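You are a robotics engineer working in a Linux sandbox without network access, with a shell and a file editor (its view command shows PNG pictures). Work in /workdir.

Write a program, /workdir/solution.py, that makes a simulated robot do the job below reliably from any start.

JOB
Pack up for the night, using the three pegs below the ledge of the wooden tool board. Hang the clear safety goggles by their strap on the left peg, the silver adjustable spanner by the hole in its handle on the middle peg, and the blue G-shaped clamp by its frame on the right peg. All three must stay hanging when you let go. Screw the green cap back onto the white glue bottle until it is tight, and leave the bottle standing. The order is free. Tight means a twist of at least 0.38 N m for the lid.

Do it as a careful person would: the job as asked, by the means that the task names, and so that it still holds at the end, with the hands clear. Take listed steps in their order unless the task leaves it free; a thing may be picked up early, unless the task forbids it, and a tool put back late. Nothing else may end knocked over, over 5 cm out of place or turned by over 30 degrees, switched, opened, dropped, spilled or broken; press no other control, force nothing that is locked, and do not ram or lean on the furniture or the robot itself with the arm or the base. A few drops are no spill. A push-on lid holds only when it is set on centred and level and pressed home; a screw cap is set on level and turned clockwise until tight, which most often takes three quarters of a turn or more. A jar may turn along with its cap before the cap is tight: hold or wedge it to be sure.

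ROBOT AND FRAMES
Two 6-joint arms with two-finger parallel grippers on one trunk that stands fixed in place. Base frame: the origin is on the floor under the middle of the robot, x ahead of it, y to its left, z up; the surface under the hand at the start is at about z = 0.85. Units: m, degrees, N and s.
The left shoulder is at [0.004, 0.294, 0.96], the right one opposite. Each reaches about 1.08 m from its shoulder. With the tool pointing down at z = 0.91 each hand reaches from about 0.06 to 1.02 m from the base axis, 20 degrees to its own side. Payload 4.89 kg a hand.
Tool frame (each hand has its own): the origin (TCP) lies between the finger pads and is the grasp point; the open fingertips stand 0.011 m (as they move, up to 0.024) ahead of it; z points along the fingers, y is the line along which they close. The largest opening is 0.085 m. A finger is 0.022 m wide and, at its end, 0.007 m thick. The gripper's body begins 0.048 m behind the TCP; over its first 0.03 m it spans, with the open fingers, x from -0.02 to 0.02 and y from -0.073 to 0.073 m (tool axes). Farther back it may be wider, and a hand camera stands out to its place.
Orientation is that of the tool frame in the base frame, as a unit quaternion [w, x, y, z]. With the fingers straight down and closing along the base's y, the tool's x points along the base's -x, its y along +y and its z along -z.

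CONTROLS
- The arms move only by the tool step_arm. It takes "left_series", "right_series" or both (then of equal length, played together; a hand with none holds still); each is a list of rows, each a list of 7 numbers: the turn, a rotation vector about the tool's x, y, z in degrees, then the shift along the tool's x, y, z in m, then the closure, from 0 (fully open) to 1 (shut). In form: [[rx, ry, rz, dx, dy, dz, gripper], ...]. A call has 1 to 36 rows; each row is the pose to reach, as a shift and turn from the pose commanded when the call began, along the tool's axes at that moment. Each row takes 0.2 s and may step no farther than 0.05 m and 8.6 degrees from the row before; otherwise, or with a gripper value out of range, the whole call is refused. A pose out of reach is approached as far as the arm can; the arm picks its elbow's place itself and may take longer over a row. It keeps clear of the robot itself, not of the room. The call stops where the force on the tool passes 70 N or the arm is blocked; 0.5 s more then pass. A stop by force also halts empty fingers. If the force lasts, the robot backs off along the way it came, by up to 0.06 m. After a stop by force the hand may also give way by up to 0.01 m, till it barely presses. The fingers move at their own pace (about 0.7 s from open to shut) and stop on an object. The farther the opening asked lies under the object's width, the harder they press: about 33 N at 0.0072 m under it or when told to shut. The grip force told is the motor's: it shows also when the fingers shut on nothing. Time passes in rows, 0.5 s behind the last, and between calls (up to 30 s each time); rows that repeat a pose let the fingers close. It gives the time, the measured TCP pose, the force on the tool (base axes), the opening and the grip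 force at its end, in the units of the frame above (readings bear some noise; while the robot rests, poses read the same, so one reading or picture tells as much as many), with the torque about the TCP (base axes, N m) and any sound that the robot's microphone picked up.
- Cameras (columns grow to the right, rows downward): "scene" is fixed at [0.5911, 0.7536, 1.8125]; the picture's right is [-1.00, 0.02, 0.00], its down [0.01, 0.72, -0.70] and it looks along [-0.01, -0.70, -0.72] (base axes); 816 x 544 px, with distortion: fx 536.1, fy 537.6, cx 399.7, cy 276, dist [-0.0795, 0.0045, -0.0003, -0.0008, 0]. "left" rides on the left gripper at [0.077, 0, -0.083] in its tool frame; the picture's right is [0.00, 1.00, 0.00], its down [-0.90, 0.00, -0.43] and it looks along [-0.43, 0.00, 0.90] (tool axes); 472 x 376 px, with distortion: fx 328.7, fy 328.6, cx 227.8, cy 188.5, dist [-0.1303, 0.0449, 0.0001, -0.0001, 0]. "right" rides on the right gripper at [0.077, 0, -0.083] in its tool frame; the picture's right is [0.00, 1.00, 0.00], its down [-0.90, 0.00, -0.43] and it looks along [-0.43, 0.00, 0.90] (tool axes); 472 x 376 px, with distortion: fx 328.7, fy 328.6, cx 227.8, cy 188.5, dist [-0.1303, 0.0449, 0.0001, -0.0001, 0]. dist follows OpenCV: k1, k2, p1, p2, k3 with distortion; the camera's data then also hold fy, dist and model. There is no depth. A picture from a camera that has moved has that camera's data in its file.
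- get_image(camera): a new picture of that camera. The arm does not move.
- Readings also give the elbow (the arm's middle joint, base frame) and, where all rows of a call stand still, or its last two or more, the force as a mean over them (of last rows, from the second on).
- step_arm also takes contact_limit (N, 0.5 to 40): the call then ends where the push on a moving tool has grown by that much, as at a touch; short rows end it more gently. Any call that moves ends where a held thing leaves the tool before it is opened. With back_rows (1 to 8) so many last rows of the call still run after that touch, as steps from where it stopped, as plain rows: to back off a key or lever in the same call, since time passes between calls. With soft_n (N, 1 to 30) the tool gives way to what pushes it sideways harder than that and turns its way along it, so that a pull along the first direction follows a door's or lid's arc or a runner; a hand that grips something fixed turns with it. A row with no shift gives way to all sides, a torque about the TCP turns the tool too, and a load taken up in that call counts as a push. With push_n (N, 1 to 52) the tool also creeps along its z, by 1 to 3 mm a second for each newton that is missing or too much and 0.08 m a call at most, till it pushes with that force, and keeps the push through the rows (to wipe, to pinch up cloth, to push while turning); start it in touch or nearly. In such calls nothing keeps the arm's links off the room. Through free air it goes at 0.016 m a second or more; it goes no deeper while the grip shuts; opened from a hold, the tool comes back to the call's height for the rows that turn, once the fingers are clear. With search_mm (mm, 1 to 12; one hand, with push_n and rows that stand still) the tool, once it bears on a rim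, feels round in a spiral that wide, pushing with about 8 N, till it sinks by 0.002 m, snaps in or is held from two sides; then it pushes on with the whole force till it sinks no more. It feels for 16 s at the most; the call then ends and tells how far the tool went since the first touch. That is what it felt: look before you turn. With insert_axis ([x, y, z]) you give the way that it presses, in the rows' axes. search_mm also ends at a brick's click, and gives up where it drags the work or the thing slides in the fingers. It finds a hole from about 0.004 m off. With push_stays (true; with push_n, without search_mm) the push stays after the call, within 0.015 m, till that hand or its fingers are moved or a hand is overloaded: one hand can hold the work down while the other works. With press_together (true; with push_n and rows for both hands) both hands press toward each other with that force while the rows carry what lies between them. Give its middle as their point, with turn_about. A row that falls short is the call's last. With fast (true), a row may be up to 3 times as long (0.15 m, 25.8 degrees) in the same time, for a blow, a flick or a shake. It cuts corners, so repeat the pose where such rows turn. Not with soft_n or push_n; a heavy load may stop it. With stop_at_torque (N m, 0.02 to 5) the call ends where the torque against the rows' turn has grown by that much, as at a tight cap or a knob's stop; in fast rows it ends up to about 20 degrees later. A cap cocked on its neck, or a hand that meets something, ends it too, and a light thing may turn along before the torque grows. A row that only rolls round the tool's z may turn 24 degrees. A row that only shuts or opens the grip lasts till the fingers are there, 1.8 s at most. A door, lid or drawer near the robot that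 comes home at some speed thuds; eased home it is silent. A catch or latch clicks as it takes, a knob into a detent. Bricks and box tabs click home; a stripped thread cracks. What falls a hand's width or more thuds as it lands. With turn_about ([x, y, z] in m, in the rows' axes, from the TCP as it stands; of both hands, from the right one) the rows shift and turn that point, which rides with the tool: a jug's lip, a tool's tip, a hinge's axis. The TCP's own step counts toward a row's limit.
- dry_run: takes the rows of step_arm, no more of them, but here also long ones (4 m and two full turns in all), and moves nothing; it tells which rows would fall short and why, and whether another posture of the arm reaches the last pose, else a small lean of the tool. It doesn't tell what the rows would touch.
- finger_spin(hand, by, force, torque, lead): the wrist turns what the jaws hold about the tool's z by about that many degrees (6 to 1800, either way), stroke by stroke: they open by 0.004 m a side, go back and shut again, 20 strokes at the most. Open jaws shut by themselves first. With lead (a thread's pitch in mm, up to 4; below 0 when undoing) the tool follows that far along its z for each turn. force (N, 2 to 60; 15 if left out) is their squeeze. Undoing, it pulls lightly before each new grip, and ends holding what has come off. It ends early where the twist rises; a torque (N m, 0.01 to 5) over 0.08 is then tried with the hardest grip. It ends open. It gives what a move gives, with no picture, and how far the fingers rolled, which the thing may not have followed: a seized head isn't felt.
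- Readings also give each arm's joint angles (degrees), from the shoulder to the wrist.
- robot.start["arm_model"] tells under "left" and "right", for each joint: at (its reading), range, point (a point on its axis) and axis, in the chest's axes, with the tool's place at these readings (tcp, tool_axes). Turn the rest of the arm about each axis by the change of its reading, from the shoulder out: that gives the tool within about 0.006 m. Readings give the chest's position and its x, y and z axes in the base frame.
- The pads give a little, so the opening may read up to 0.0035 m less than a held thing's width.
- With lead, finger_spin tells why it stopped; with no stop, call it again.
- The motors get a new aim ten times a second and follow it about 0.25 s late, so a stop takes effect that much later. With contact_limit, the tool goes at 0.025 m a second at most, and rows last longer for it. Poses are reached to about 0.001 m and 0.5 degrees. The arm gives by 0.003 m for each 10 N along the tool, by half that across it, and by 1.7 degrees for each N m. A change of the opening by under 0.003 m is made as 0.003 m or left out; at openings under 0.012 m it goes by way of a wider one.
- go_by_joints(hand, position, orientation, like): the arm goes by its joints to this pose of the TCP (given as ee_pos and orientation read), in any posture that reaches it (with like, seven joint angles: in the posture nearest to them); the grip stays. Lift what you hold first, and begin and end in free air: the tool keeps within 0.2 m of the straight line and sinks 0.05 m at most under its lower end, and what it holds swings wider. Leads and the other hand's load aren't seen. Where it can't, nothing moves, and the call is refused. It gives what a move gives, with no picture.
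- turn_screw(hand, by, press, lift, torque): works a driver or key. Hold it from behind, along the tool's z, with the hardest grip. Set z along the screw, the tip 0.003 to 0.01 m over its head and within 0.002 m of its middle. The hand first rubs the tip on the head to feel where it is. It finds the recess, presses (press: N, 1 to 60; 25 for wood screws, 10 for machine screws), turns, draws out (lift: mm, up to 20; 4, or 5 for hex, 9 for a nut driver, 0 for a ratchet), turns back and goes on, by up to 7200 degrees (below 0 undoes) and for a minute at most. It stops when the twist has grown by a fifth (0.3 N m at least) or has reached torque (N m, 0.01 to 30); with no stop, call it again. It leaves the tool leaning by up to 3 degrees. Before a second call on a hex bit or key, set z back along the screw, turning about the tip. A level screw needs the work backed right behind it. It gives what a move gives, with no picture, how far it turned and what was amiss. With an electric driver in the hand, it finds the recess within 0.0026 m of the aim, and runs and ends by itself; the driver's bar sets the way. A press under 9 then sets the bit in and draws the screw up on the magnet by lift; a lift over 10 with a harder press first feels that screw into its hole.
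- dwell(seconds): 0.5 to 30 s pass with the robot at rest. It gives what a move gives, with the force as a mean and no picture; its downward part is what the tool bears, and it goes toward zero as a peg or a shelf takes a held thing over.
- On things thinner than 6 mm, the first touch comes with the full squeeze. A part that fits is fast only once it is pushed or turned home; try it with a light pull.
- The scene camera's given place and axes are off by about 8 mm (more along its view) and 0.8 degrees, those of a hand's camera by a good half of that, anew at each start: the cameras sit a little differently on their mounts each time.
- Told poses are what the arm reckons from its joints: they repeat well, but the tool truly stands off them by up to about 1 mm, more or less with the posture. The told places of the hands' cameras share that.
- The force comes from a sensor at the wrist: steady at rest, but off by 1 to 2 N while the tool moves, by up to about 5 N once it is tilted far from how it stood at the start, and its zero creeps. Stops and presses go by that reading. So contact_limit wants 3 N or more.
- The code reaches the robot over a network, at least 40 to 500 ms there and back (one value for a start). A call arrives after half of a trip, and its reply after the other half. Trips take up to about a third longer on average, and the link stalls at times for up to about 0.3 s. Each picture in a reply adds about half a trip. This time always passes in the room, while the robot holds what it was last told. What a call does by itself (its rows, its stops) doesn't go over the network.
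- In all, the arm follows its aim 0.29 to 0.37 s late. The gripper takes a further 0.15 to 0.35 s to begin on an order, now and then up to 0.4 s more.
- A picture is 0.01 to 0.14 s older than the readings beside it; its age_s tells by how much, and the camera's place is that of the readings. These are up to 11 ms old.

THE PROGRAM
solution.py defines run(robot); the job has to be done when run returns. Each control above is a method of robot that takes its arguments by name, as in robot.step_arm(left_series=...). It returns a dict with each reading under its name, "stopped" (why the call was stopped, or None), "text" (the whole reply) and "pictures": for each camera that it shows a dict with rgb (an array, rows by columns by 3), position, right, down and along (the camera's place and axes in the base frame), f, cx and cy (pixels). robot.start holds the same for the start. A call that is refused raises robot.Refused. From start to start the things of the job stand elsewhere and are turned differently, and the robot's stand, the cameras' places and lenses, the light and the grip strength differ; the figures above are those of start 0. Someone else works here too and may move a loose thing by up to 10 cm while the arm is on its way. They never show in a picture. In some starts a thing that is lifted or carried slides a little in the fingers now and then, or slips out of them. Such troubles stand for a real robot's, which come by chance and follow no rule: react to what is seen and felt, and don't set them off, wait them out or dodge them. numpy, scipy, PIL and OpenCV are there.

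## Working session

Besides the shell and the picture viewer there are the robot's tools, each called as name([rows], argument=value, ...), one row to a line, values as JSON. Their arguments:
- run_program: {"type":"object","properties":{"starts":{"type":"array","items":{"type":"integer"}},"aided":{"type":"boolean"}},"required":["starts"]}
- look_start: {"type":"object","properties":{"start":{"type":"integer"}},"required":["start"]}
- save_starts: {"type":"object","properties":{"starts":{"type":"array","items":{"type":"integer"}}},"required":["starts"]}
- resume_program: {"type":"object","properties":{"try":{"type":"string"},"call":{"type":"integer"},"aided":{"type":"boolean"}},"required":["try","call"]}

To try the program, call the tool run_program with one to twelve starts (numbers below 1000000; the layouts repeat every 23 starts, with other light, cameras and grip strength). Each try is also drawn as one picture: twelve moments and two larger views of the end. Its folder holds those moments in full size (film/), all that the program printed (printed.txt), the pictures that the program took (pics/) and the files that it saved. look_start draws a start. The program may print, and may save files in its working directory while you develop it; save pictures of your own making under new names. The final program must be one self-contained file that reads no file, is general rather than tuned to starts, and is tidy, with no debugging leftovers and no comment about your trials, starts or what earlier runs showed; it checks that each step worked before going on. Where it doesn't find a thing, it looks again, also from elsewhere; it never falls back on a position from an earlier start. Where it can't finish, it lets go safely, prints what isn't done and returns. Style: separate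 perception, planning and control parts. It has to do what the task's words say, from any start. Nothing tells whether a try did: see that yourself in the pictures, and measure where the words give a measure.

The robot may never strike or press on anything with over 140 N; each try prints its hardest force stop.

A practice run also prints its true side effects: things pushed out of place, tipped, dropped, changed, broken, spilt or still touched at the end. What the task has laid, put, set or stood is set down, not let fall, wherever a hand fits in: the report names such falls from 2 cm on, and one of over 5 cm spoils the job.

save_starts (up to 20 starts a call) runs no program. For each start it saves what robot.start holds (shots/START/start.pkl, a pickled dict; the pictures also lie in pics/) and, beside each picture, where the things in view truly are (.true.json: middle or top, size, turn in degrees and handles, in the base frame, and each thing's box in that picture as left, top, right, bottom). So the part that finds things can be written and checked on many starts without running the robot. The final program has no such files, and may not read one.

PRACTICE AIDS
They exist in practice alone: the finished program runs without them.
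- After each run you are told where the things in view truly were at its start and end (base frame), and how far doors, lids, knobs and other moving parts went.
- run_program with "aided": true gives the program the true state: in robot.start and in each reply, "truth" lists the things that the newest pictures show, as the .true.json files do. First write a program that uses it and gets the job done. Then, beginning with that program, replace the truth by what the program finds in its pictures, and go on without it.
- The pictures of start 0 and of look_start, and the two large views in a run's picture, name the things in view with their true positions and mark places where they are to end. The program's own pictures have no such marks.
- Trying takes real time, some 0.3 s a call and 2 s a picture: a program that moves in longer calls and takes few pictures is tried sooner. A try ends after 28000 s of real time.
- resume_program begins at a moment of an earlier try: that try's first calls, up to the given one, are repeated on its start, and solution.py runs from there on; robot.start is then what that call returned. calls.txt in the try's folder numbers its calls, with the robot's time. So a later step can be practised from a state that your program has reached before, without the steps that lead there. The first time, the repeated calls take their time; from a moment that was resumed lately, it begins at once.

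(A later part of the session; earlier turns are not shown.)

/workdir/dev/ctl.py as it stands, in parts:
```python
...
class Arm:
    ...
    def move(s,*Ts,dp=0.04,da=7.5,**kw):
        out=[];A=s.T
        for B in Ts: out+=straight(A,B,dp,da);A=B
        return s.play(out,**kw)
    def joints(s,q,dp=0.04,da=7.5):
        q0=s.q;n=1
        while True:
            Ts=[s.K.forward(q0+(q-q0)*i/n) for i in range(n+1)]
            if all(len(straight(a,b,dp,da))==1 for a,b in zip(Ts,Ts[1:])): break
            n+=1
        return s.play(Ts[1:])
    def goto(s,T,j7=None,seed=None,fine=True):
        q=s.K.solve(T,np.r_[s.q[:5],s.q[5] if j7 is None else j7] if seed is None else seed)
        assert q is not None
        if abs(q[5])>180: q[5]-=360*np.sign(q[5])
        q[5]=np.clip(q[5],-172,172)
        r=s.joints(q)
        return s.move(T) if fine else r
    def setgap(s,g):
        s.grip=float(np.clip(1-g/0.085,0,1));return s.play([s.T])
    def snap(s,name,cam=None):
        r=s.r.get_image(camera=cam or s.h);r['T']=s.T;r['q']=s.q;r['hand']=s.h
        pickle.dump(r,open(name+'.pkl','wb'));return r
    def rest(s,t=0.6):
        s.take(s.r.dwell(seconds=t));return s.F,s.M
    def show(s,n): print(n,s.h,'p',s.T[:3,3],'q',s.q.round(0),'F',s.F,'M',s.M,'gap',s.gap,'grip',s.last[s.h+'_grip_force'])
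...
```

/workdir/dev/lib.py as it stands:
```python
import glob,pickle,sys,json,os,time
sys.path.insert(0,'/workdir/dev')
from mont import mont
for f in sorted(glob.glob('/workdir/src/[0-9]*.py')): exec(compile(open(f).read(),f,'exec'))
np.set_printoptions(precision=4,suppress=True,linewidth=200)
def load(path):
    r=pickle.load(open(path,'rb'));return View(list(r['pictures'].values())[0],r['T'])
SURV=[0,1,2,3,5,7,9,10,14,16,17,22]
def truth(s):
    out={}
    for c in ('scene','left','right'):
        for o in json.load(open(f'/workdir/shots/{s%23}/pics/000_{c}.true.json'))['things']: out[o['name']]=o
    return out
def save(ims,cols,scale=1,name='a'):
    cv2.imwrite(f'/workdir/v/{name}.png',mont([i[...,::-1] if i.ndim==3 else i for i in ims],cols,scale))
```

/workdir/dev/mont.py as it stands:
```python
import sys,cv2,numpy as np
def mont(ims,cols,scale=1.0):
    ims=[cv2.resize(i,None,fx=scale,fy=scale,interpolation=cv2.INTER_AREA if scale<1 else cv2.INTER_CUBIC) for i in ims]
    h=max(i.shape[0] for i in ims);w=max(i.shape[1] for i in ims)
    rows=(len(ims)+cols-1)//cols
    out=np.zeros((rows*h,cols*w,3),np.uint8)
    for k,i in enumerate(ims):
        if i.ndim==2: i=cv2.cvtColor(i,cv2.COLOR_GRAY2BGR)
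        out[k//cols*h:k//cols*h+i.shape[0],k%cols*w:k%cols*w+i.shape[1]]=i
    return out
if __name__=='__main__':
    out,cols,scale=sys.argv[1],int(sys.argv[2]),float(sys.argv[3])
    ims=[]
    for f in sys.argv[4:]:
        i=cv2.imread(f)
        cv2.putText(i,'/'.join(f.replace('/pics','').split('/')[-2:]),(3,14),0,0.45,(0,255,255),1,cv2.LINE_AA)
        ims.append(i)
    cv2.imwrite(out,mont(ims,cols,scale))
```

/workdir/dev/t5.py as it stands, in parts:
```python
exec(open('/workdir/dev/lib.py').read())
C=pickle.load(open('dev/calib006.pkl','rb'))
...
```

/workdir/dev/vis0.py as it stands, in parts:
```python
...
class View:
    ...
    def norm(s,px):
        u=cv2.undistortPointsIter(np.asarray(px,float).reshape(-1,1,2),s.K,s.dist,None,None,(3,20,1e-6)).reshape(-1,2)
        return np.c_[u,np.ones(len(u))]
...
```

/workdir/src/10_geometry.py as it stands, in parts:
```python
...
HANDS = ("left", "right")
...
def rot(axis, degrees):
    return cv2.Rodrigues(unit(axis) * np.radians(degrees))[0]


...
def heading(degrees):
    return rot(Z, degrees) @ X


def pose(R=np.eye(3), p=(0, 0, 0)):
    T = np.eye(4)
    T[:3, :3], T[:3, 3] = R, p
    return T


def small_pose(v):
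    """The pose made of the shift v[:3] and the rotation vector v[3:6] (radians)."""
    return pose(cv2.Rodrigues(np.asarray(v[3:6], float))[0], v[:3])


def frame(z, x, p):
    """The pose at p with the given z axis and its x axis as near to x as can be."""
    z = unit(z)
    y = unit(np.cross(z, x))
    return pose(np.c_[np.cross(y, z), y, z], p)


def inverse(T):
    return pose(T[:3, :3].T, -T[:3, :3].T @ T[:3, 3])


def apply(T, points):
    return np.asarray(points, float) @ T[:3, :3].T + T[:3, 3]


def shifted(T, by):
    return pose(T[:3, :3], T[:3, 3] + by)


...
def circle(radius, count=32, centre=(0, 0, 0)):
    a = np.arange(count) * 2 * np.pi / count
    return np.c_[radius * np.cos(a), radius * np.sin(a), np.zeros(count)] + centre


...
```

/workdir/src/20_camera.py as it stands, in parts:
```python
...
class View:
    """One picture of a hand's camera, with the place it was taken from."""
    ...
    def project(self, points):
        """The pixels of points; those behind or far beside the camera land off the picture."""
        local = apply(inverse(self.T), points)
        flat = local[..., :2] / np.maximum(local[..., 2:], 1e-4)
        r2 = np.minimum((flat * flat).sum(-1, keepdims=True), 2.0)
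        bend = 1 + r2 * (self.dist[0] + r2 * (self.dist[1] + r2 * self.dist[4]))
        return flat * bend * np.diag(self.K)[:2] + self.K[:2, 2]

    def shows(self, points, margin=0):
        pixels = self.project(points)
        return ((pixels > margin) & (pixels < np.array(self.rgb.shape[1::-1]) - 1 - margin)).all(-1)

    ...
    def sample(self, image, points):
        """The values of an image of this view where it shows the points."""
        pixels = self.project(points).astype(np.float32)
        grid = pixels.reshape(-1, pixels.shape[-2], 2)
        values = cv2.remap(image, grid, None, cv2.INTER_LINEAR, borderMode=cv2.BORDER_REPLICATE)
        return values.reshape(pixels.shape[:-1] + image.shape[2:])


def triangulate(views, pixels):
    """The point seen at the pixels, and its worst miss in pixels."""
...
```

View /workdir/v/a.png

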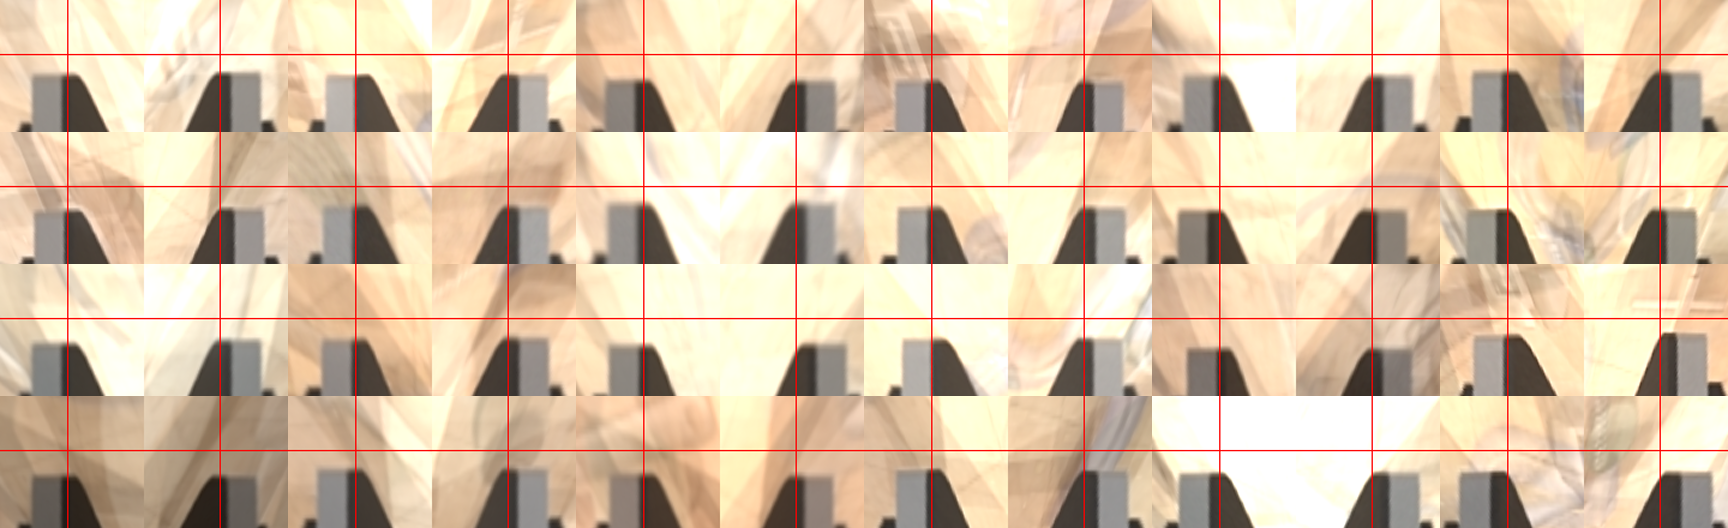

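```bash
cd /workdir; cat > dev/e3.py <<'E'
def thing(r,n): return [o for o in r['truth'] if o['name']==n][0]
def tips(g): return 0.011+0.057*(np.cos(np.arcsin((g/2-0.005)/0.057))-0.755)
def weigh(a,F0,M0,n):
    F,M=a.rest();dF=F-F0;dM=M-M0;R=a.T[:3,:3]
    print(n,'dF',dF,'dM tool',R.T@dM,'arm',R.T@np.cross(dF,dM)/(dF@dF),'gap',a.gap)
def run(robot):
    A={h:Arm(robot,h) for h in HANDS};L=A['left'];R=A['right']
    tr=robot.start['truth']
    if isinstance(tr,dict): print(tr.keys())
    park=np.array([-15,-10,85,75,90,0.])
    R.joints(park)
    sp=thing(robot.start,'adjustable spanner');u=-heading(sp['yaw']);hole=np.array(sp['centre'])+0.0927*u
    g=hole-0.06*u;g[2]=0.85+tips(0.04)
    T=frame(-Z,u,g)
    L.grip=1-0.04/0.085
    L.goto(shifted(T,0.1*Z));L.snap('s_above');L.move(shifted(T,0.008*Z));F0,M0=[v.copy() for v in L.rest()];L.show('pre')
    L.move(shifted(T,-0.008*Z),contact_limit=4);L.show('touch');print(L.T[2,3]-0.85)
    L.move(shifted(L.T,0.003*Z));L.setgap(0);L.show('shut');L.snap('s_shut')
    L.move(shifted(L.T,0.05*Z),dp=0.015);weigh(L,F0,M0,'lift');L.snap('s_lift')
    L.move(shifted(L.T,0.3*Z))
    ax=rot(Y,5)@X;tip=np.array([0.972,0.05,1.2245])
    def at(d,off=0*Z,roll=10): 
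        T=frame(ax,rot(X,roll)@Z,[0,0,0]);return shifted(T,tip+d*ax+off-T[:3,:3]@[0.06,0,0.02])
    L.goto(at(-0.15),j7=170,seed=[19,30,90,200,109,170]);L.show('front');L.snap('s_front')
    for i,off in enumerate(([0,0.03,0],[0,-0.03,0],[0,0,-0.03])):
        L.move(at(-0.03,np.array(off)));L.snap(f's_side{i}')
    L.move(at(-0.012));L.snap('s_near');L.rest();L.show('near')
E
cat src/10_geometry.py dev/ctl.py dev/e3.py > solution.py
```

```text
(no output)
```

run_program(starts=[0], aided=true)

```text
start 0: the program ran to its end; ended at 43 s after 27 calls; force stops 0; side effects: adjustable spanner is still touched; picture: runs/007_start0/film.png
truly, at the start (base frame, m): g clamp middle [0.372, -0.392, 0.863], turned -3.0 degrees; right peg top [1.01, -0.2, 1.229], turned -90.0 degrees; adjustable spanner middle [0.34, -0.013, 0.858], turned -9.0 degrees; middle peg top [1.01, 0.05, 1.229], turned -90.0 degrees; safety goggles middle [0.344, 0.216, 0.887], turned -92.0 degrees; left peg top [1.01, 0.3, 1.229], turned -90.0 degrees; glue bottle middle [0.439, -0.282, 0.934], turned -25.0 degrees; lid middle [0.33, -0.15, 0.858], turned -90.0 degrees
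truly, at the end (base frame, m): g clamp middle [0.372, -0.392, 0.863], turned -3.0 degrees; right peg top [1.01, -0.2, 1.229], turned -90.0 degrees; adjustable spanner middle [0.951, 0.068, 1.134], turned 115.0 degrees; middle peg top [1.01, 0.05, 1.229], turned -90.0 degrees; safety goggles middle [0.344, 0.216, 0.887], turned -92.0 degrees; left peg top [1.01, 0.3, 1.229], turned -90.0 degrees; glue bottle middle [0.439, -0.282, 0.934], turned -25.0 degrees; spring clamp middle [1.02, -0.037, 1.372], turned -90.0 degrees; lid middle [0.95, -0.18, 1.033], turned -90.0 degrees; wax tin lid middle [0.92, -0.04, 0.881], turned -90.0 degrees; rubber stamp middle [0.97, 0.15, 0.889], turned -102.0 degrees; ink pad middle [0.98, 0.065, 0.856], turned -6.0 degrees; wax tin middle [0.92, -0.04, 0.867], turned -90.0 degrees; spirit level middle [0.998, 0.3, 1.386], turned -89.0 degrees; index card middle [0.85, 0.15, 0.851], turned -87.0 degrees; oil bottle middle [0.95, -0.18, 0.944], turned -90.0 degrees
truly, parts that move: middle bench drawer slides from 0 (shut) to 360 (open) mm: 0 at the start, 0 to 0 on the way, 0 at the end
pre left p [ 0.3072 -0.0078  0.8808] q [ 44.  11. 120. 130.  90.  35.] F [ 0.4 -0.1  0. ] M [ 0.    0.04 -0.01] gap 0.0403 grip 0.0
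STOP stopped in row 1 (left hand): the force on the tool changed by as much as was asked; the commanded pose now lies on the row's line, as far along as the tool got
touch left p [ 0.3071 -0.008   0.8726] q [ 44.  12. 120. 132.  90.  35.] F [ 0.5 -0.3  0.6] M [0.02 0.05 0.  ] gap 0.0403 grip 0.1
0.022600000000000064
shut left p [ 0.3071 -0.0079  0.8757] q [ 44.  11. 120. 131.  90.  35.] F [ 1.2 -0.4  0.2] M [-0.01  0.1  -0.01] gap 0.0217 grip 33.0
lift dF [ 0.  -0.3 -2.8] dM tool [-0.0506  0.1294  0.0203] arm [-0.0464 -0.0177 -0.0029] gap 0.0217
front left p [0.7978 0.0604 1.1806] q [ 23.  36.  84. 206. 113. 172.] F [-1.5  2.1 -1.5] M [-0.09  0.14 -0.27] gap 0.0217 grip 33.2
near left p [0.9356 0.0608 1.1683] q [ 19.  52.  57. 194. 109. 172.] F [-1.4  2.4 -1.6] M [-0.08  0.12 -0.34] gap 0.0217 grip 33.2
```

```bash
cd /workdir; cat > dev/show.py <<'E'
exec(open('/workdir/dev/lib.py').read())
d=sys.argv[1];cols=int(sys.argv[2]);sc=float(sys.argv[3])
ims=[]
for n in sys.argv[4:]:
    for f in sorted(glob.glob(f'runs/{d}/{n}.pkl')):
        r=pickle.load(open(f,'rb'));im=list(r['pictures'].values())[0]['rgb'].copy()
        cv2.putText(im,f[5:-4],(3,12),0,0.4,(255,255,0),1,cv2.LINE_AA);ims.append(im)
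save(ims,cols,sc)
E
python3 dev/show.py 007_start0 4 1 s_above s_shut s_lift s_front s_side* s_near
```

```text
(no output)
```

View /workdir/v/a.png

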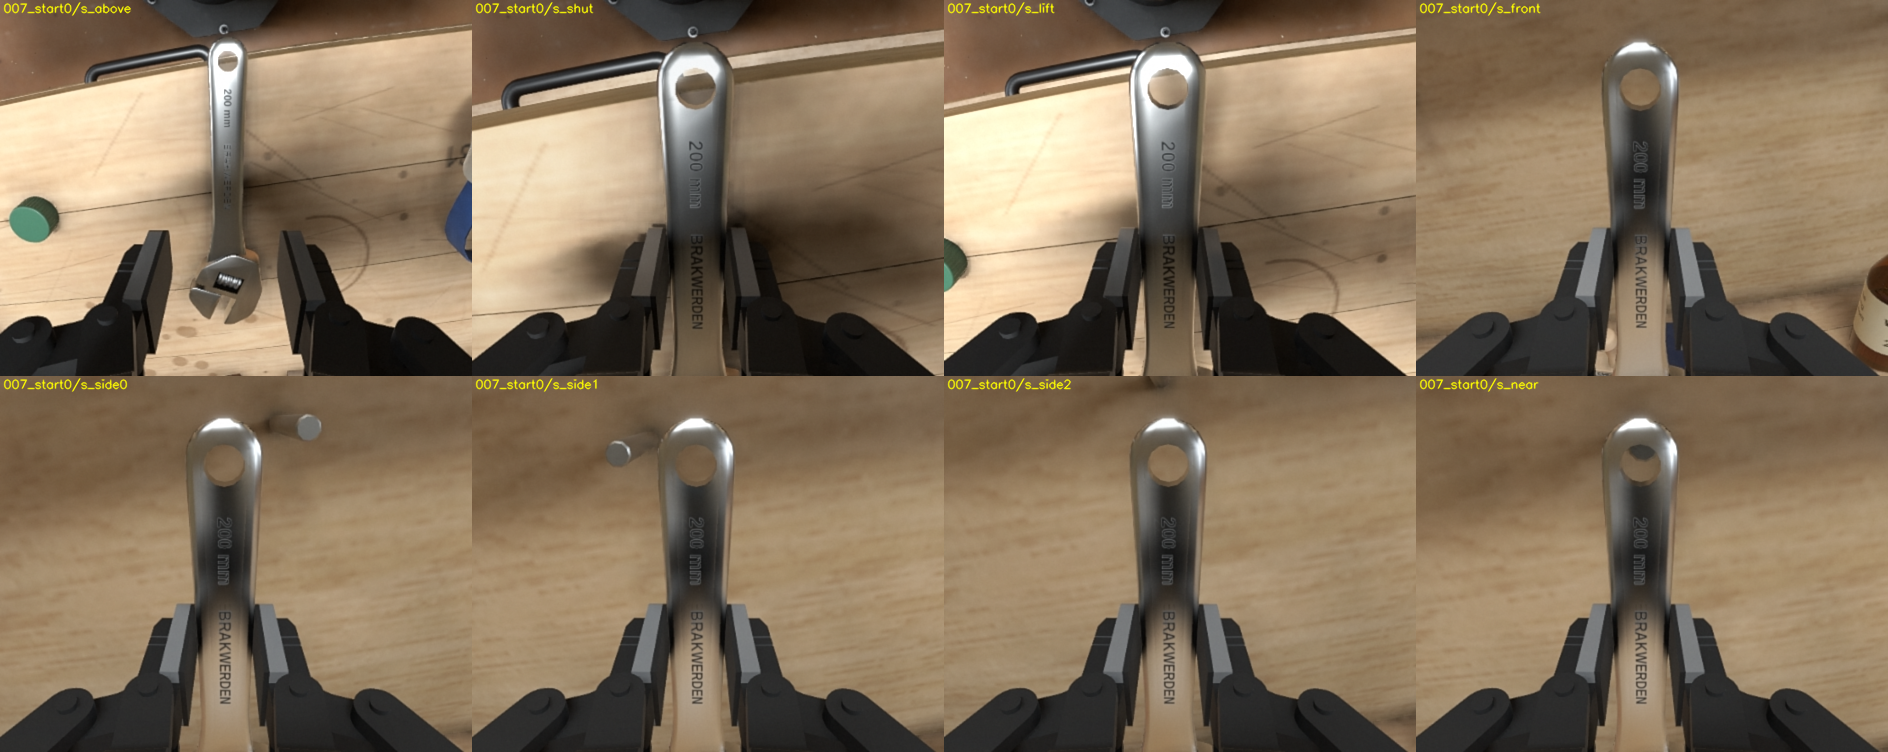

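```bash
cd /workdir; cat > dev/t6.py <<'E'
exec(open('/workdir/dev/lib.py').read())
C=pickle.load(open('dev/calib006.pkl','rb'))
def obj_ortho(v,o,z,ext,res):
    a,b=np.meshgrid(np.arange(-ext[0],ext[0],res),np.arange(ext[1],-ext[1],-res))
    T=pose(rot(Z,o['yaw']),[*o['centre'][:2],z])
    im=v.sample(v.rgb,apply(T,np.stack([a,b,0*a],-1)))
    return im
def grid(im,ext,res):
    im=im.copy()
    for x in np.arange(-0.1,0.101,0.02):
        c=int(round((x+ext[0])/res));r=int(round((ext[1]-x)/res))
        if 0<=c<im.shape[1]: im[::4,c]=(255,0,0) if abs(x)>1e-6 else (0,255,0)
        if 0<=r<im.shape[0]: im[r,::4]=(255,0,0) if abs(x)>1e-6 else (0,255,0)
    return im
tr=truth(0);ims=[]
for n,name,z,ext in (('s1','adjustable spanner',0.855,(0.11,0.04)),('c1','g clamp',0.860,(0.11,0.06)),('g1','safety goggles',0.887,(0.11,0.09))):
    v=load(f'runs/005_start0/{n}.pkl');v.mount=C[0,'right' if n=='c1' else 'left'][0]
    ims.append(grid(obj_ortho(v,tr[name],z,ext,0.00025),ext,0.00025))
save([np.vstack(ims[:2]),ims[2]],2)
g1,g2=[load(f'runs/005_start0/{n}.pkl') for n in ('g1','g2')]
g1.mount=g2.mount=C[0,'left'][0]
save([g1.rgb[60:300,110:350],g2.rgb[70:310,110:350]],2,3.5,'b')
E
python3 dev/t6.py
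```

```text
(no output)
```

View /workdir/v/a.png

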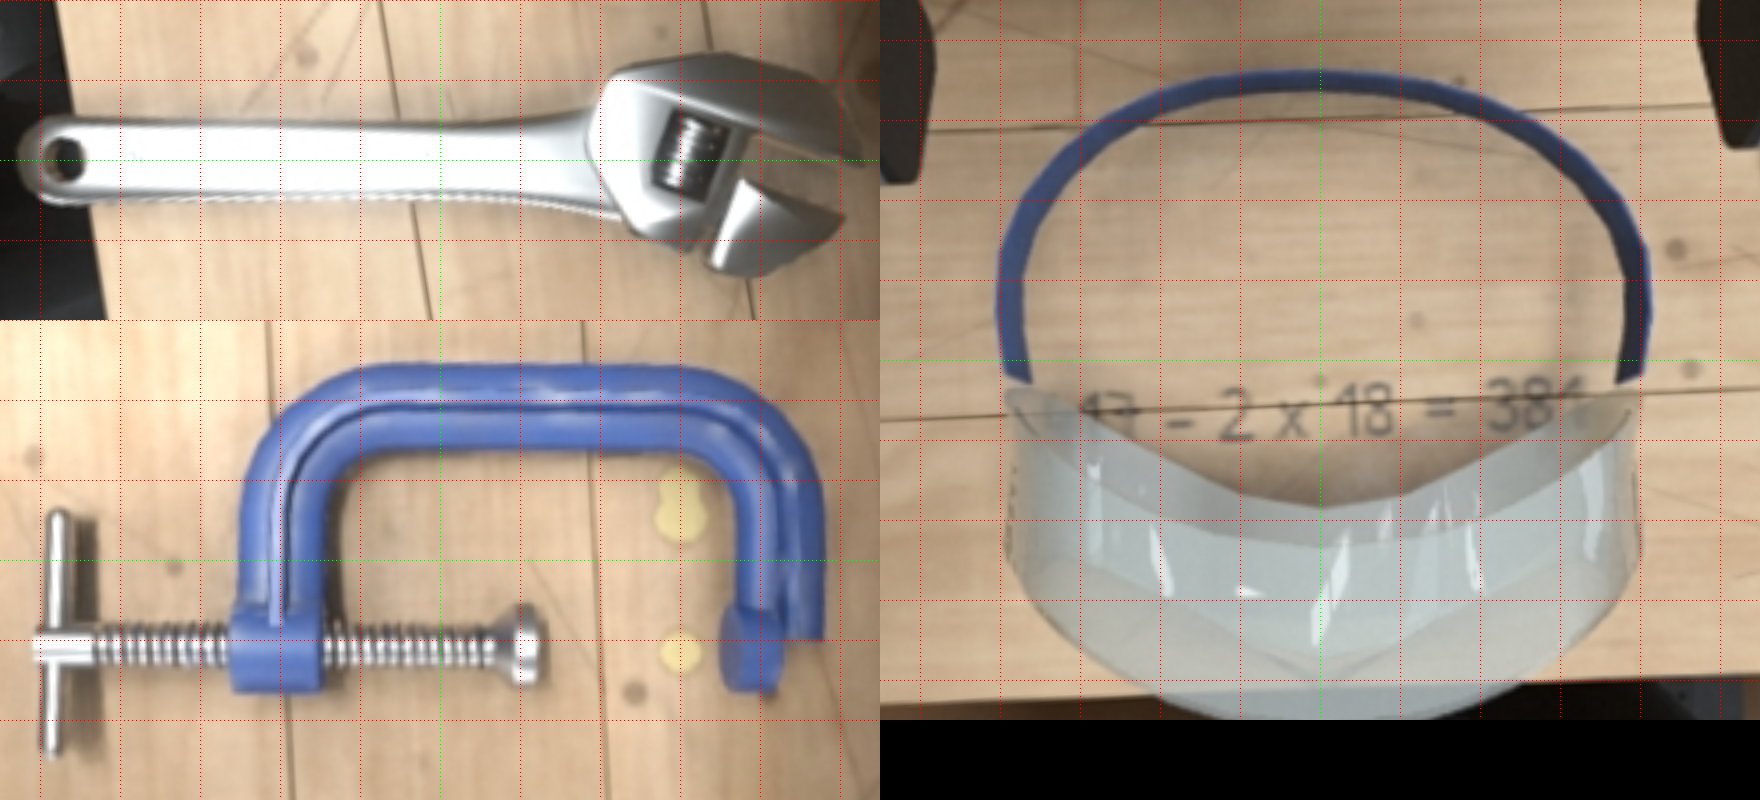

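```bash
cd /workdir; cat > dev/t7.py <<'E'
exec(open('/workdir/dev/lib.py').read())
C=pickle.load(open('dev/calib006.pkl','rb'))
def carve(name,h,P,feat):
    acc=0;n=0
    for s in SURV:
        o=truth(s)[name];T=pose(rot(Z,o['yaw']),[*o['centre'][:2],0.85])
        for i in range(6):
            v=load(f'runs/006_start{s}/{h}_b{i}.pkl');v.mount=C[s,h][0]
            W=apply(T,P)
            if v.shows(W).mean()<0.9: continue
            acc=acc+v.sample(feat(v.rgb),W);n+=1
    return acc/n
def blue(rgb):
    f=rgb.astype(np.float32)+8;return np.clip((np.log(f[...,2]/f[...,0])+0.0)/0.4,0,1)
res=0.00025
def grid(im,x0,y1):
    im=np.dstack([np.clip(im*255,0,255).astype(np.uint8)]*3)
    for x in np.arange(-0.1,0.101,0.01):
        c=int(round((x-x0)/res));r=int(round((y1-x)/res))
        if 0<=c<im.shape[1]: im[::4,c]=(255,0,0) if abs(x)>1e-6 else (0,255,0)
        if 0<=r<im.shape[0]: im[r,::4]=(255,0,0) if abs(x)>1e-6 else (0,255,0)
    return im
a,b=np.meshgrid(np.arange(-0.1,0.1,res),np.arange(0.07,-0.005,-res))
i1=grid(carve('safety goggles','left',np.stack([0*a,a,b],-1),blue),-0.1,0.07)
i2=grid(carve('safety goggles','left',np.stack([a,0*a+0.02,b],-1),blue),-0.1,0.07)
a,b=np.meshgrid(np.arange(-0.1,0.1,res),np.arange(0.095,-0.055,-res))
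i3=grid(carve('safety goggles','left',np.stack([a,b,0*a+0.035],-1),blue),-0.1,0.095)
save([np.vstack([i1,i2]),i3],2)
# bottle heights: triangulate by hand-free method: dark opening
for s in SURV[:0]: pass
v=load('runs/006_start22/right_b2.pkl');v2=load('runs/005_start0/b1.pkl');v3=load('runs/006_start14/left_b0.pkl')
save([v2.rgb[100:230,165:295],v3.rgb[50:180,300:430],load('runs/006_start14/left_b2.pkl').rgb[110:240,10:140]],3,4,'b')
E
python3 dev/t7.py
```

```text
(no output)
```

View /workdir/v/a.png

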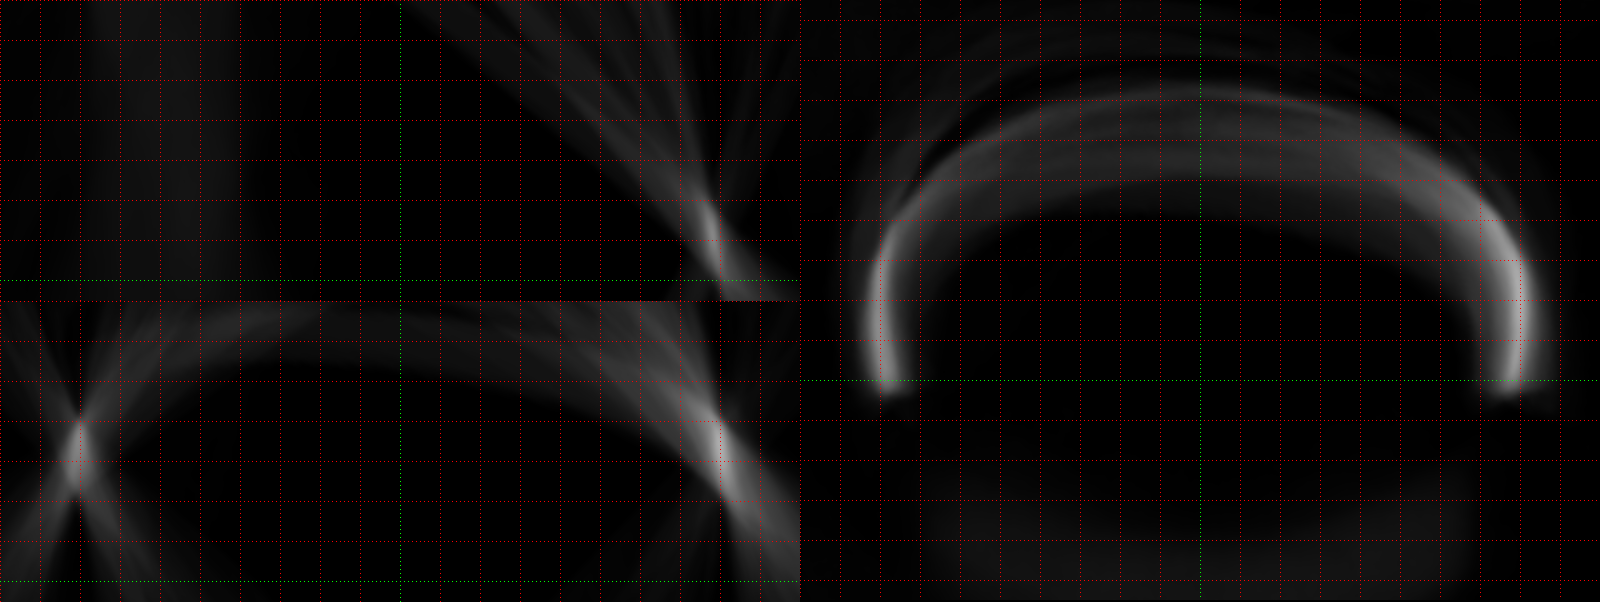

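View /workdir/v/b.png

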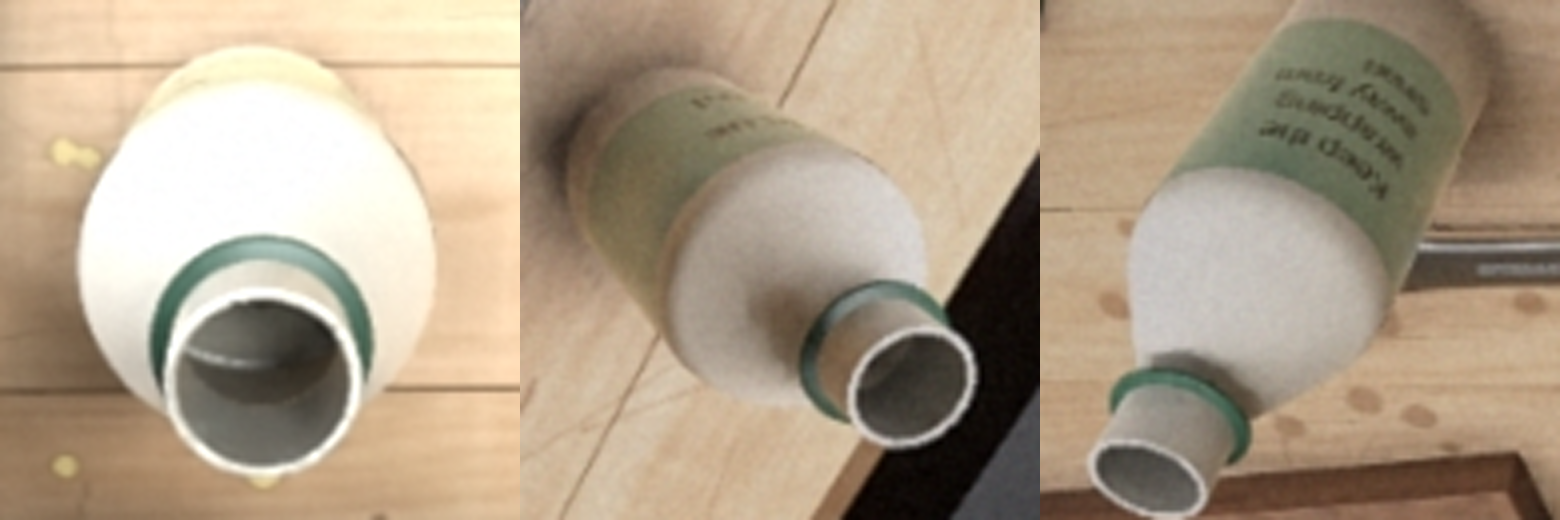

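```bash
cd /workdir; cat > src/30_fit.py <<'E'


# ======================================================================================
# Perception: colour cues and outline fitting
# ======================================================================================

def log_colours(view, blur=0.7):
    return np.log(cv2.GaussianBlur(view.rgb.astype(np.float32), (0, 0), blur) + 10)


def coolness(view, blur=0.7):
    """Blue against red: below 0 on wood, near 0 on bare metal, far above 0 on blue paint."""
    colours = log_colours(view, blur)
    return colours[..., 2] - colours[..., 0]


def blueness(view):
    colours = log_colours(view)
    return np.clip((colours[..., 2] - np.maximum(colours[..., 0], colours[..., 1])) + 0.2, 0, 0.5) * 2


def greenness(view):
    colours = log_colours(view)
    return np.clip((colours[..., 1] - colours[..., 0]) + 0.1, 0, 0.4) * 2.5


def lightness(view):
    return log_colours(view).mean(-1)


def contrast(view):
    """Two channels in which a metal's edge shows, be it by lightness or by colour."""
    return np.dstack([lightness(view), 3 * coolness(view)])


@dataclass
class Outline:
    """Points on a thing's edge in its own frame, and the way out of the thing at each."""

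    points: np.ndarray
    outward: np.ndarray

    @classmethod
    def along(cls, corners, spacing, z=0.0):
        """The outline along a polyline that has the thing to its left."""
        corners = np.asarray(corners, float)
        run = np.r_[0, np.cumsum(np.linalg.norm(np.diff(corners, axis=0), axis=1))]
        at = np.arange(spacing / 2, run[-1], spacing)
        points = np.stack([np.interp(at, run, c) for c in corners.T], -1)
        way = np.diff(corners, axis=0)[np.searchsorted(run, at) - 1]
        way /= np.linalg.norm(way, axis=1, keepdims=True)
        return cls(np.c_[points, np.full(len(at), z)], np.c_[way[:, 1], -way[:, 0], 0 * at])

    @classmethod
    def disc(cls, radius, count=36, centre=(0, 0, 0)):
        return cls(circle(radius, count, centre), circle(1, count))

    def __add__(self, other):
        return Outline(np.r_[self.points, other.points], np.r_[self.outward, other.outward])

    def inverted(self):
        return Outline(self.points, -self.outward)


def edge_strength(image, pixels, normals, offsets):
    """How strong an edge lies across each normal, at each offset (pixels) along it.

    In an image of one channel only a fall counts; in one of several, any change.
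    """
    def at(shift):
        grid = pixels[..., None, :] + normals[..., None, :] * (offsets + shift)[:, None]
        flat = grid.reshape(-1, len(offsets), 2).astype(np.float32)
        values = cv2.remap(image, flat, None, cv2.INTER_LINEAR, borderMode=cv2.BORDER_REPLICATE)
        return values.reshape(grid.shape[:-1] + image.shape[2:])

    fall = at(-1.0) - at(1.0)
    return np.linalg.norm(fall, axis=-1) if image.ndim == 3 else np.maximum(fall, 0)


def seen_outline(view, outline, T):
    """The pixels of an outline at pose T and its normals there."""
    pixels = view.project(apply(T, outline.points))
    along = view.project(apply(T, outline.points + 1e-4 * np.cross(Z, outline.outward))) - pixels
    out = view.project(apply(T, outline.points + 1e-4 * outline.outward)) - pixels
    normals = along[:, ::-1] * [1, -1]
    normals *= np.sign((normals * out).sum(1))[:, None]
    return pixels, normals / np.maximum(np.linalg.norm(normals, axis=1, keepdims=True), 1e-12)


def fit_outline(views, cue, outline, T, slack, reaches=(6, 3, 2), weakest=0.08):
    """Move the pose T till the outline lies on edges of the cue in all the views.

    slack holds how far T is likely to be off, along (m) and about (degrees) its own axes.
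    Returns the pose and the share of the outline that found an edge.
    """
    images = [cue(view) for view in views]
    slack = np.r_[slack[:3], np.radians(slack[3:])]
    v = np.zeros(6)
    for reach in reaches:
        offsets = np.arange(-reach, reach + 0.01, 0.25)
        targets = []
        for view, image in zip(views, images):
            now = T @ small_pose(v * slack)
            pixels, normals = seen_outline(view, outline, now)
            strength = edge_strength(image, pixels, normals, offsets)
            best = (strength * np.exp(-0.3 * (offsets / reach) ** 2)).argmax(1)
            peak = strength[np.arange(len(best)), best]
            weight = np.clip(peak / weakest - 0.5, 0, 1) * view.shows(apply(now, outline.points), 3)
            targets.append((pixels + normals * offsets[best, None], normals, weight))

        def misses(v):
            points = apply(T @ small_pose(v * slack), outline.points)
            return np.concatenate([((view.project(points) - pixels) * normals).sum(1)
                                   for view, (pixels, normals, _) in zip(views, targets)])

        weights = np.concatenate([weight for _, _, weight in targets])
        v = optimize.least_squares(lambda v: np.r_[weights * misses(v), v], v,
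                                   loss="cauchy", f_scale=max(reach / 3, 0.7), max_nfev=15).x
    return T @ small_pose(v * slack), np.mean((np.abs(misses(v)) < 1.3) & (weights > 0.5))
E
cat > dev/t8.py <<'E'
exec(open('/workdir/dev/lib.py').read())
C=pickle.load(open('dev/calib006.pkl','rb'))
def L(n):
    v=load(f'runs/007_start0/{n}.pkl');v.mount=C[0,'left'][0];return v
def draw(v,P,c,r=40,k=5):
    x,y=np.round(v.project(c)).astype(int);im=cv2.resize(cv2.getRectSubPix(v.rgb,(2*r+1,2*r+1),(float(x),float(y))),None,fx=k,fy=k,interpolation=cv2.INTER_CUBIC)
    for p in (v.project(P)-[x-r,y-r]+.5)*k-.5: cv2.circle(im,tuple(np.round(p).astype(int)),1,(255,0,0),-1)
    return im
ims=[]
hole=Outline.disc(0.00575)
for n in 's_shut s_lift s_front s_side0 s_side2 s_near'.split():
    v=L(n);T0=v.tool@pose(p=[0.06,0,0.018])
    T,q=fit_outline([v],contrast,hole,T0,[.003,.003,.003,0,0,0],reaches=(10,5,3,2))
    print(n,(inverse(v.tool)@T)[:3,3]*1000,q,(inverse(v.T)@T)[:3,3]*1000);ims.append(draw(v,apply(T,hole.points),T[:3,3]))
vs=[L('s_side0'),L('s_side1')]
P,m=triangulate(vs,[[309,51],[146,78]]);print(P,m)
for r in (0.004,0.0045):
  T,q=fit_outline(vs,coolness,Outline.disc(r),frame(rot(Y,5)@X,Z,P),[.003,.003,.003,0,0,0]);print(T[:3,3],q)
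  if r==0.004:
    for v in vs: ims.append(draw(v,apply(T,circle(r)),T[:3,3]))
save(ims,4)
E
python3 dev/t8.py
```

```text
s_shut [59.3184 -0.5763 20.0994] 1.0 [ -1.343  -28.8764  94.1255]
s_lift [59.1314 -0.1678 19.9482] 1.0 [ -1.243  -28.7816  93.9459]
s_front [58.2457  0.713  14.8429] 1.0 [ -1.1328 -27.4879  90.0582]
s_side0 [57.8102  0.4482 15.4434] 1.0 [ -1.083  -27.5503  90.3505]
s_side2 [58.5231  0.8835 14.2229] 1.0 [ -1.0907 -27.2541  89.4267]
s_near [58.9989  0.8603 16.1813] 1.0 [ -1.0998 -27.8226  91.3364]
[0.9701 0.0482 1.227 ] 0.5393846955242626
[0.9681 0.0483 1.2274] 0.5833333333333334
[0.9704 0.0483 1.2272] 1.0
```

View /workdir/v/a.png

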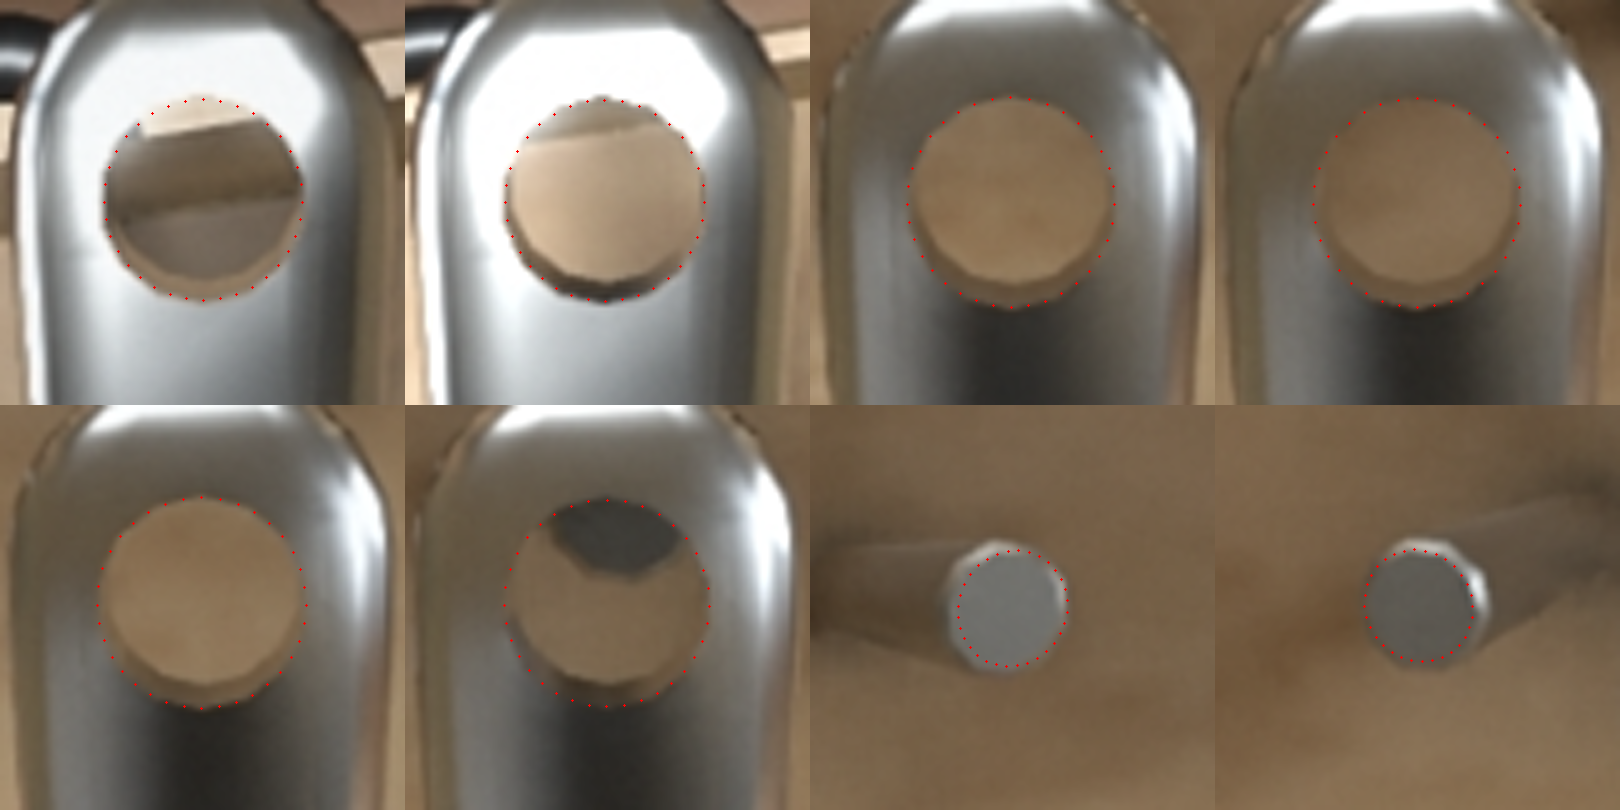

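```bash
cd /workdir; python3 - <<'E'
import pickle,numpy as np
C=pickle.load(open('dev/calib006.pkl','rb'))
open('dev/mounts0.py','w').write("MOUNT={'left':np.array(%r),'right':np.array(%r)}\n"%(C[0,'left'][0].round(6).tolist(),C[0,'right'][0].round(6).tolist())+'''
def look(a,name):
    r=a.snap(name);return View(r['pictures'][a.h],a.T,MOUNT[a.h])
def thing(r,n): return [o for o in r['truth'] if o['name']==n][0]
def tips(g): return 0.011+0.057*(np.cos(np.arcsin((g/2-0.005)/0.057))-0.755)
def weigh(a,F0,M0,n):
    F,M=a.rest();dF=F-F0;dM=M-M0;R=a.T[:3,:3]
    print(n,'dF',dF,'dM tool',R.T@dM,'arm',R.T@np.cross(dF,dM)/(dF@dF),'gap',a.gap)
''')
E
cat > dev/e4.py <<'E'
def run(robot):
    L=Arm(robot,'left');L.grip=1.0
    ax=rot(Y,5)@X;tip=np.array([0.9704,0.0483,1.2272]);hole=Outline.disc(0.00575)
    def see(n):
        v=look(L,n);tool=v.told@inverse(CAMERA_ON_TOOL)
        T,q=fit_outline([v],contrast,hole,tool@pose(p=[0.059,0,0.017]),[.003,.003,.0005,0,0,0],reaches=(10,5,3,2))
        return T[:3,3],(inverse(v.T)@T)[:3,3]*1000,q
    for k,(dy,dz) in enumerate([(0,0),(1,0),(-1,0),(0,1),(0,-1),(2,0),(-2,0),(0,2),(0,-2)]):
        want=tip+np.array([0,dy,dz])/1000-0.012*ax
        for it in range(2):
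            h,c,q=see(f'i{k}_{it}')
            if it==0: L.move(shifted(L.T,want-h),dp=0.005)
        e=(h-tip+0.012*ax)*1000
        T0=L.T.copy();F0=L.rest()[0].copy()
        L.move(shifted(T0,0.02*ax),dp=0.0008,contact_limit=3)
        F=L.rest()[0]-F0
        h2,c2,q=see(f'i{k}_in')
        print((dy,dz),'err',e.round(1),'went',((L.T[:3,3]-T0[:3,3])*1000).round(1),'F',F,'hole',c.round(1),c2.round(1))
        L.move(T0,dp=0.003)
E
cat src/*.py dev/ctl.py dev/mounts0.py dev/e4.py > solution.py; tail -2 runs/007_start0/calls.txt
```

```text
26 40.9 s get_image
27 42.6 s dwell
```

resume_program(try="007_start0", call=27, aided=true)

```text
start 0: the program ran to its end; ended at 148 s after 72 calls; force stops 0; side effects: adjustable spanner is still touched; picture: runs/008_start0/film.png
truly, at the start (base frame, m): g clamp middle [0.372, -0.392, 0.863], turned -3.0 degrees; right peg top [1.01, -0.2, 1.229], turned -90.0 degrees; adjustable spanner middle [0.34, -0.013, 0.858], turned -9.0 degrees; middle peg top [1.01, 0.05, 1.229], turned -90.0 degrees; safety goggles middle [0.344, 0.216, 0.887], turned -92.0 degrees; left peg top [1.01, 0.3, 1.229], turned -90.0 degrees; glue bottle middle [0.439, -0.282, 0.934], turned -25.0 degrees; lid middle [0.33, -0.15, 0.858], turned -90.0 degrees
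truly, at the end (base frame, m): g clamp middle [0.372, -0.392, 0.863], turned -3.0 degrees; right peg top [1.01, -0.2, 1.229], turned -90.0 degrees; adjustable spanner middle [0.956, 0.066, 1.136], turned 108.0 degrees; middle peg top [1.01, 0.05, 1.229], turned -90.0 degrees; safety goggles middle [0.344, 0.216, 0.887], turned -92.0 degrees; left peg top [1.01, 0.3, 1.229], turned -90.0 degrees; glue bottle middle [0.439, -0.282, 0.934], turned -25.0 degrees; spring clamp middle [1.02, -0.037, 1.372], turned -90.0 degrees; lid middle [0.95, -0.18, 1.033], turned -90.0 degrees; wax tin lid middle [0.92, -0.04, 0.881], turned -90.0 degrees; rubber stamp middle [0.97, 0.15, 0.889], turned -102.0 degrees; ink pad middle [0.98, 0.065, 0.856], turned -6.0 degrees; wax tin middle [0.92, -0.04, 0.867], turned -90.0 degrees; spirit level middle [0.998, 0.3, 1.386], turned -89.0 degrees; oil bottle middle [0.95, -0.18, 0.944], turned -90.0 degrees; index card middle [0.85, 0.15, 0.851], turned -87.0 degrees
truly, parts that move: middle bench drawer slides from 0 (shut) to 360 (open) mm: 0 at the start, 0 to 0 on the way, 0 at the end
(0, 0) err [ 7.8 -0.1 -2.7] went [19.7 -0.4 -1.6] F [ 0.  -0.9  0.8] hole [ -0.8 -29.7  99.6] [ -2.3 -28.2  98.3]
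STOP stopped in row 18 (left hand): the force on the tool changed by as much as was asked; the commanded pose now lies on the row's line, as far along as the tool got
(1, 0) err [-8.4  1.4  2.6] went [11.3 -0.2 -1.4] F [ 0.3  0.3 -0.4] hole [ -1.2 -27.9  91.9] [ -1.  -28.   91.6]
STOP stopped in row 7 (left hand): the force on the tool changed by as much as was asked; the commanded pose now lies on the row's line, as far along as the tool got
(-1, 0) err [ 5.4 -1.3 -2.2] went [3.4 0.  0.2] F [-0.5  0.  -0.2] hole [ -0.8 -29.4  97.8] [ -1.  -27.7  92. ]
STOP stopped in row 8 (left hand): the force on the tool changed by as much as was asked; the commanded pose now lies on the row's line, as far along as the tool got
(0, 1) err [17.9  0.4 -4.6] went [ 3.8 -0.2  0.1] F [-0.2  0.1 -0.1] hole [ -0.9 -32.  110.5] [ -1.1 -27.5  91. ]
STOP stopped in row 22 (left hand): the force on the tool changed by as much as was asked; the commanded pose now lies on the row's line, as far along as the tool got
(0, -1) err [-2.3  1.2  1.6] went [15.  -1.  -1.7] F [-0.6  1.  -0.3] hole [ -1.9 -30.6 100.7] [ -2.  -41.1 140.4]
STOP stopped in row 9 (left hand): the force on the tool changed by as much as was asked; the commanded pose now lies on the row's line, as far along as the tool got
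(2, 0) err [-0.   1.7  0.1] went [ 4.1  0.4 -0.4] F [-0.5  0.  -0.2] hole [ -1.3 -27.6  92.2] [ -1.1 -27.4  90.7]
STOP stopped in row 8 (left hand): the force on the tool changed by as much as was asked; the commanded pose now lies on the row's line, as far along as the tool got
(-2, 0) err [12.4 -0.2 -3.6] went [ 4.  -0.2 -0.3] F [-0.1  0.1 -0.6] hole [ -2.1 -30.6 104.6] [ -0.9 -27.4  91.9]
STOP stopped in row 9 (left hand): the force on the tool changed by as much as was asked; the commanded pose now lies on the row's line, as far along as the tool got
(0, 2) err [-1.7  0.1  2.8] went [ 4.2 -0.1 -0.2] F [-0.6 -0.2  0.1] hole [ -1.1 -27.1  90. ] [ -1.1 -27.1  90.2]
STOP stopped in row 5 (left hand): the force on the tool changed by as much as was asked; the commanded pose now lies on the row's line, as far along as the tool got
(0, -2) err [ 0.1  0.2 -2.5] went [ 1.8 -0.2  0.4] F [-0.2  0.   0.3] hole [ -1.  -26.9  90.1] [ -1.  -26.9  90.1]
```

```bash
cd /workdir; cat > dev/t9.py <<'E'
exec(open('/workdir/dev/lib.py').read())
C=pickle.load(open('dev/calib006.pkl','rb'))
ims=[]
ax=rot(Y,5)@X;tip=np.array([0.9704,0.0483,1.2272])
for n in ('1','in'):
  for k in range(9):
    v=load(f'runs/008_start0/i{k}_{n}.pkl');v.mount=C[0,'left'][0]
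    ims.append(v.rgb[55:120,192:257])
    h=apply(v.T,[-0.0011,-0.0278,0.0913]);d=h-tip
    print(k,n,'along',round(d@ax*1000,1),'off',((d-ax*(d@ax))*1000).round(1)[1:])
save(ims,9,3)
E
python3 dev/t9.py
```

```text
0 1 along -12.4 off [-0.2 -0.1]
1 1 along -21.2 off [1.3 2. ]
2 1 along -13.0 off [-1.2 -0.3]
3 1 along -12.8 off [-0.1  1.6]
4 1 along -24.2 off [0.1 2.8]
5 1 along -12.7 off [1.4 0.7]
6 1 along -12.5 off [-1.7  0.6]
7 1 along -12.5 off [0.1 2.8]
8 1 along -10.3 off [ 0.2 -2.2]
0 in along 7.2 off [-0.8 -0.1]
1 in along -9.8 off [1.1 2. ]
2 in along -9.4 off [-1.2 -0.3]
3 in along -9.1 off [-0.2  2. ]
4 in along -8.9 off [-0.7  2.3]
5 in along -8.7 off [2.  0.6]
6 in along -8.6 off [-2.1  1. ]
7 in along -8.7 off [0.1 2.9]
8 in along -8.4 off [-0.2 -1.7]
```

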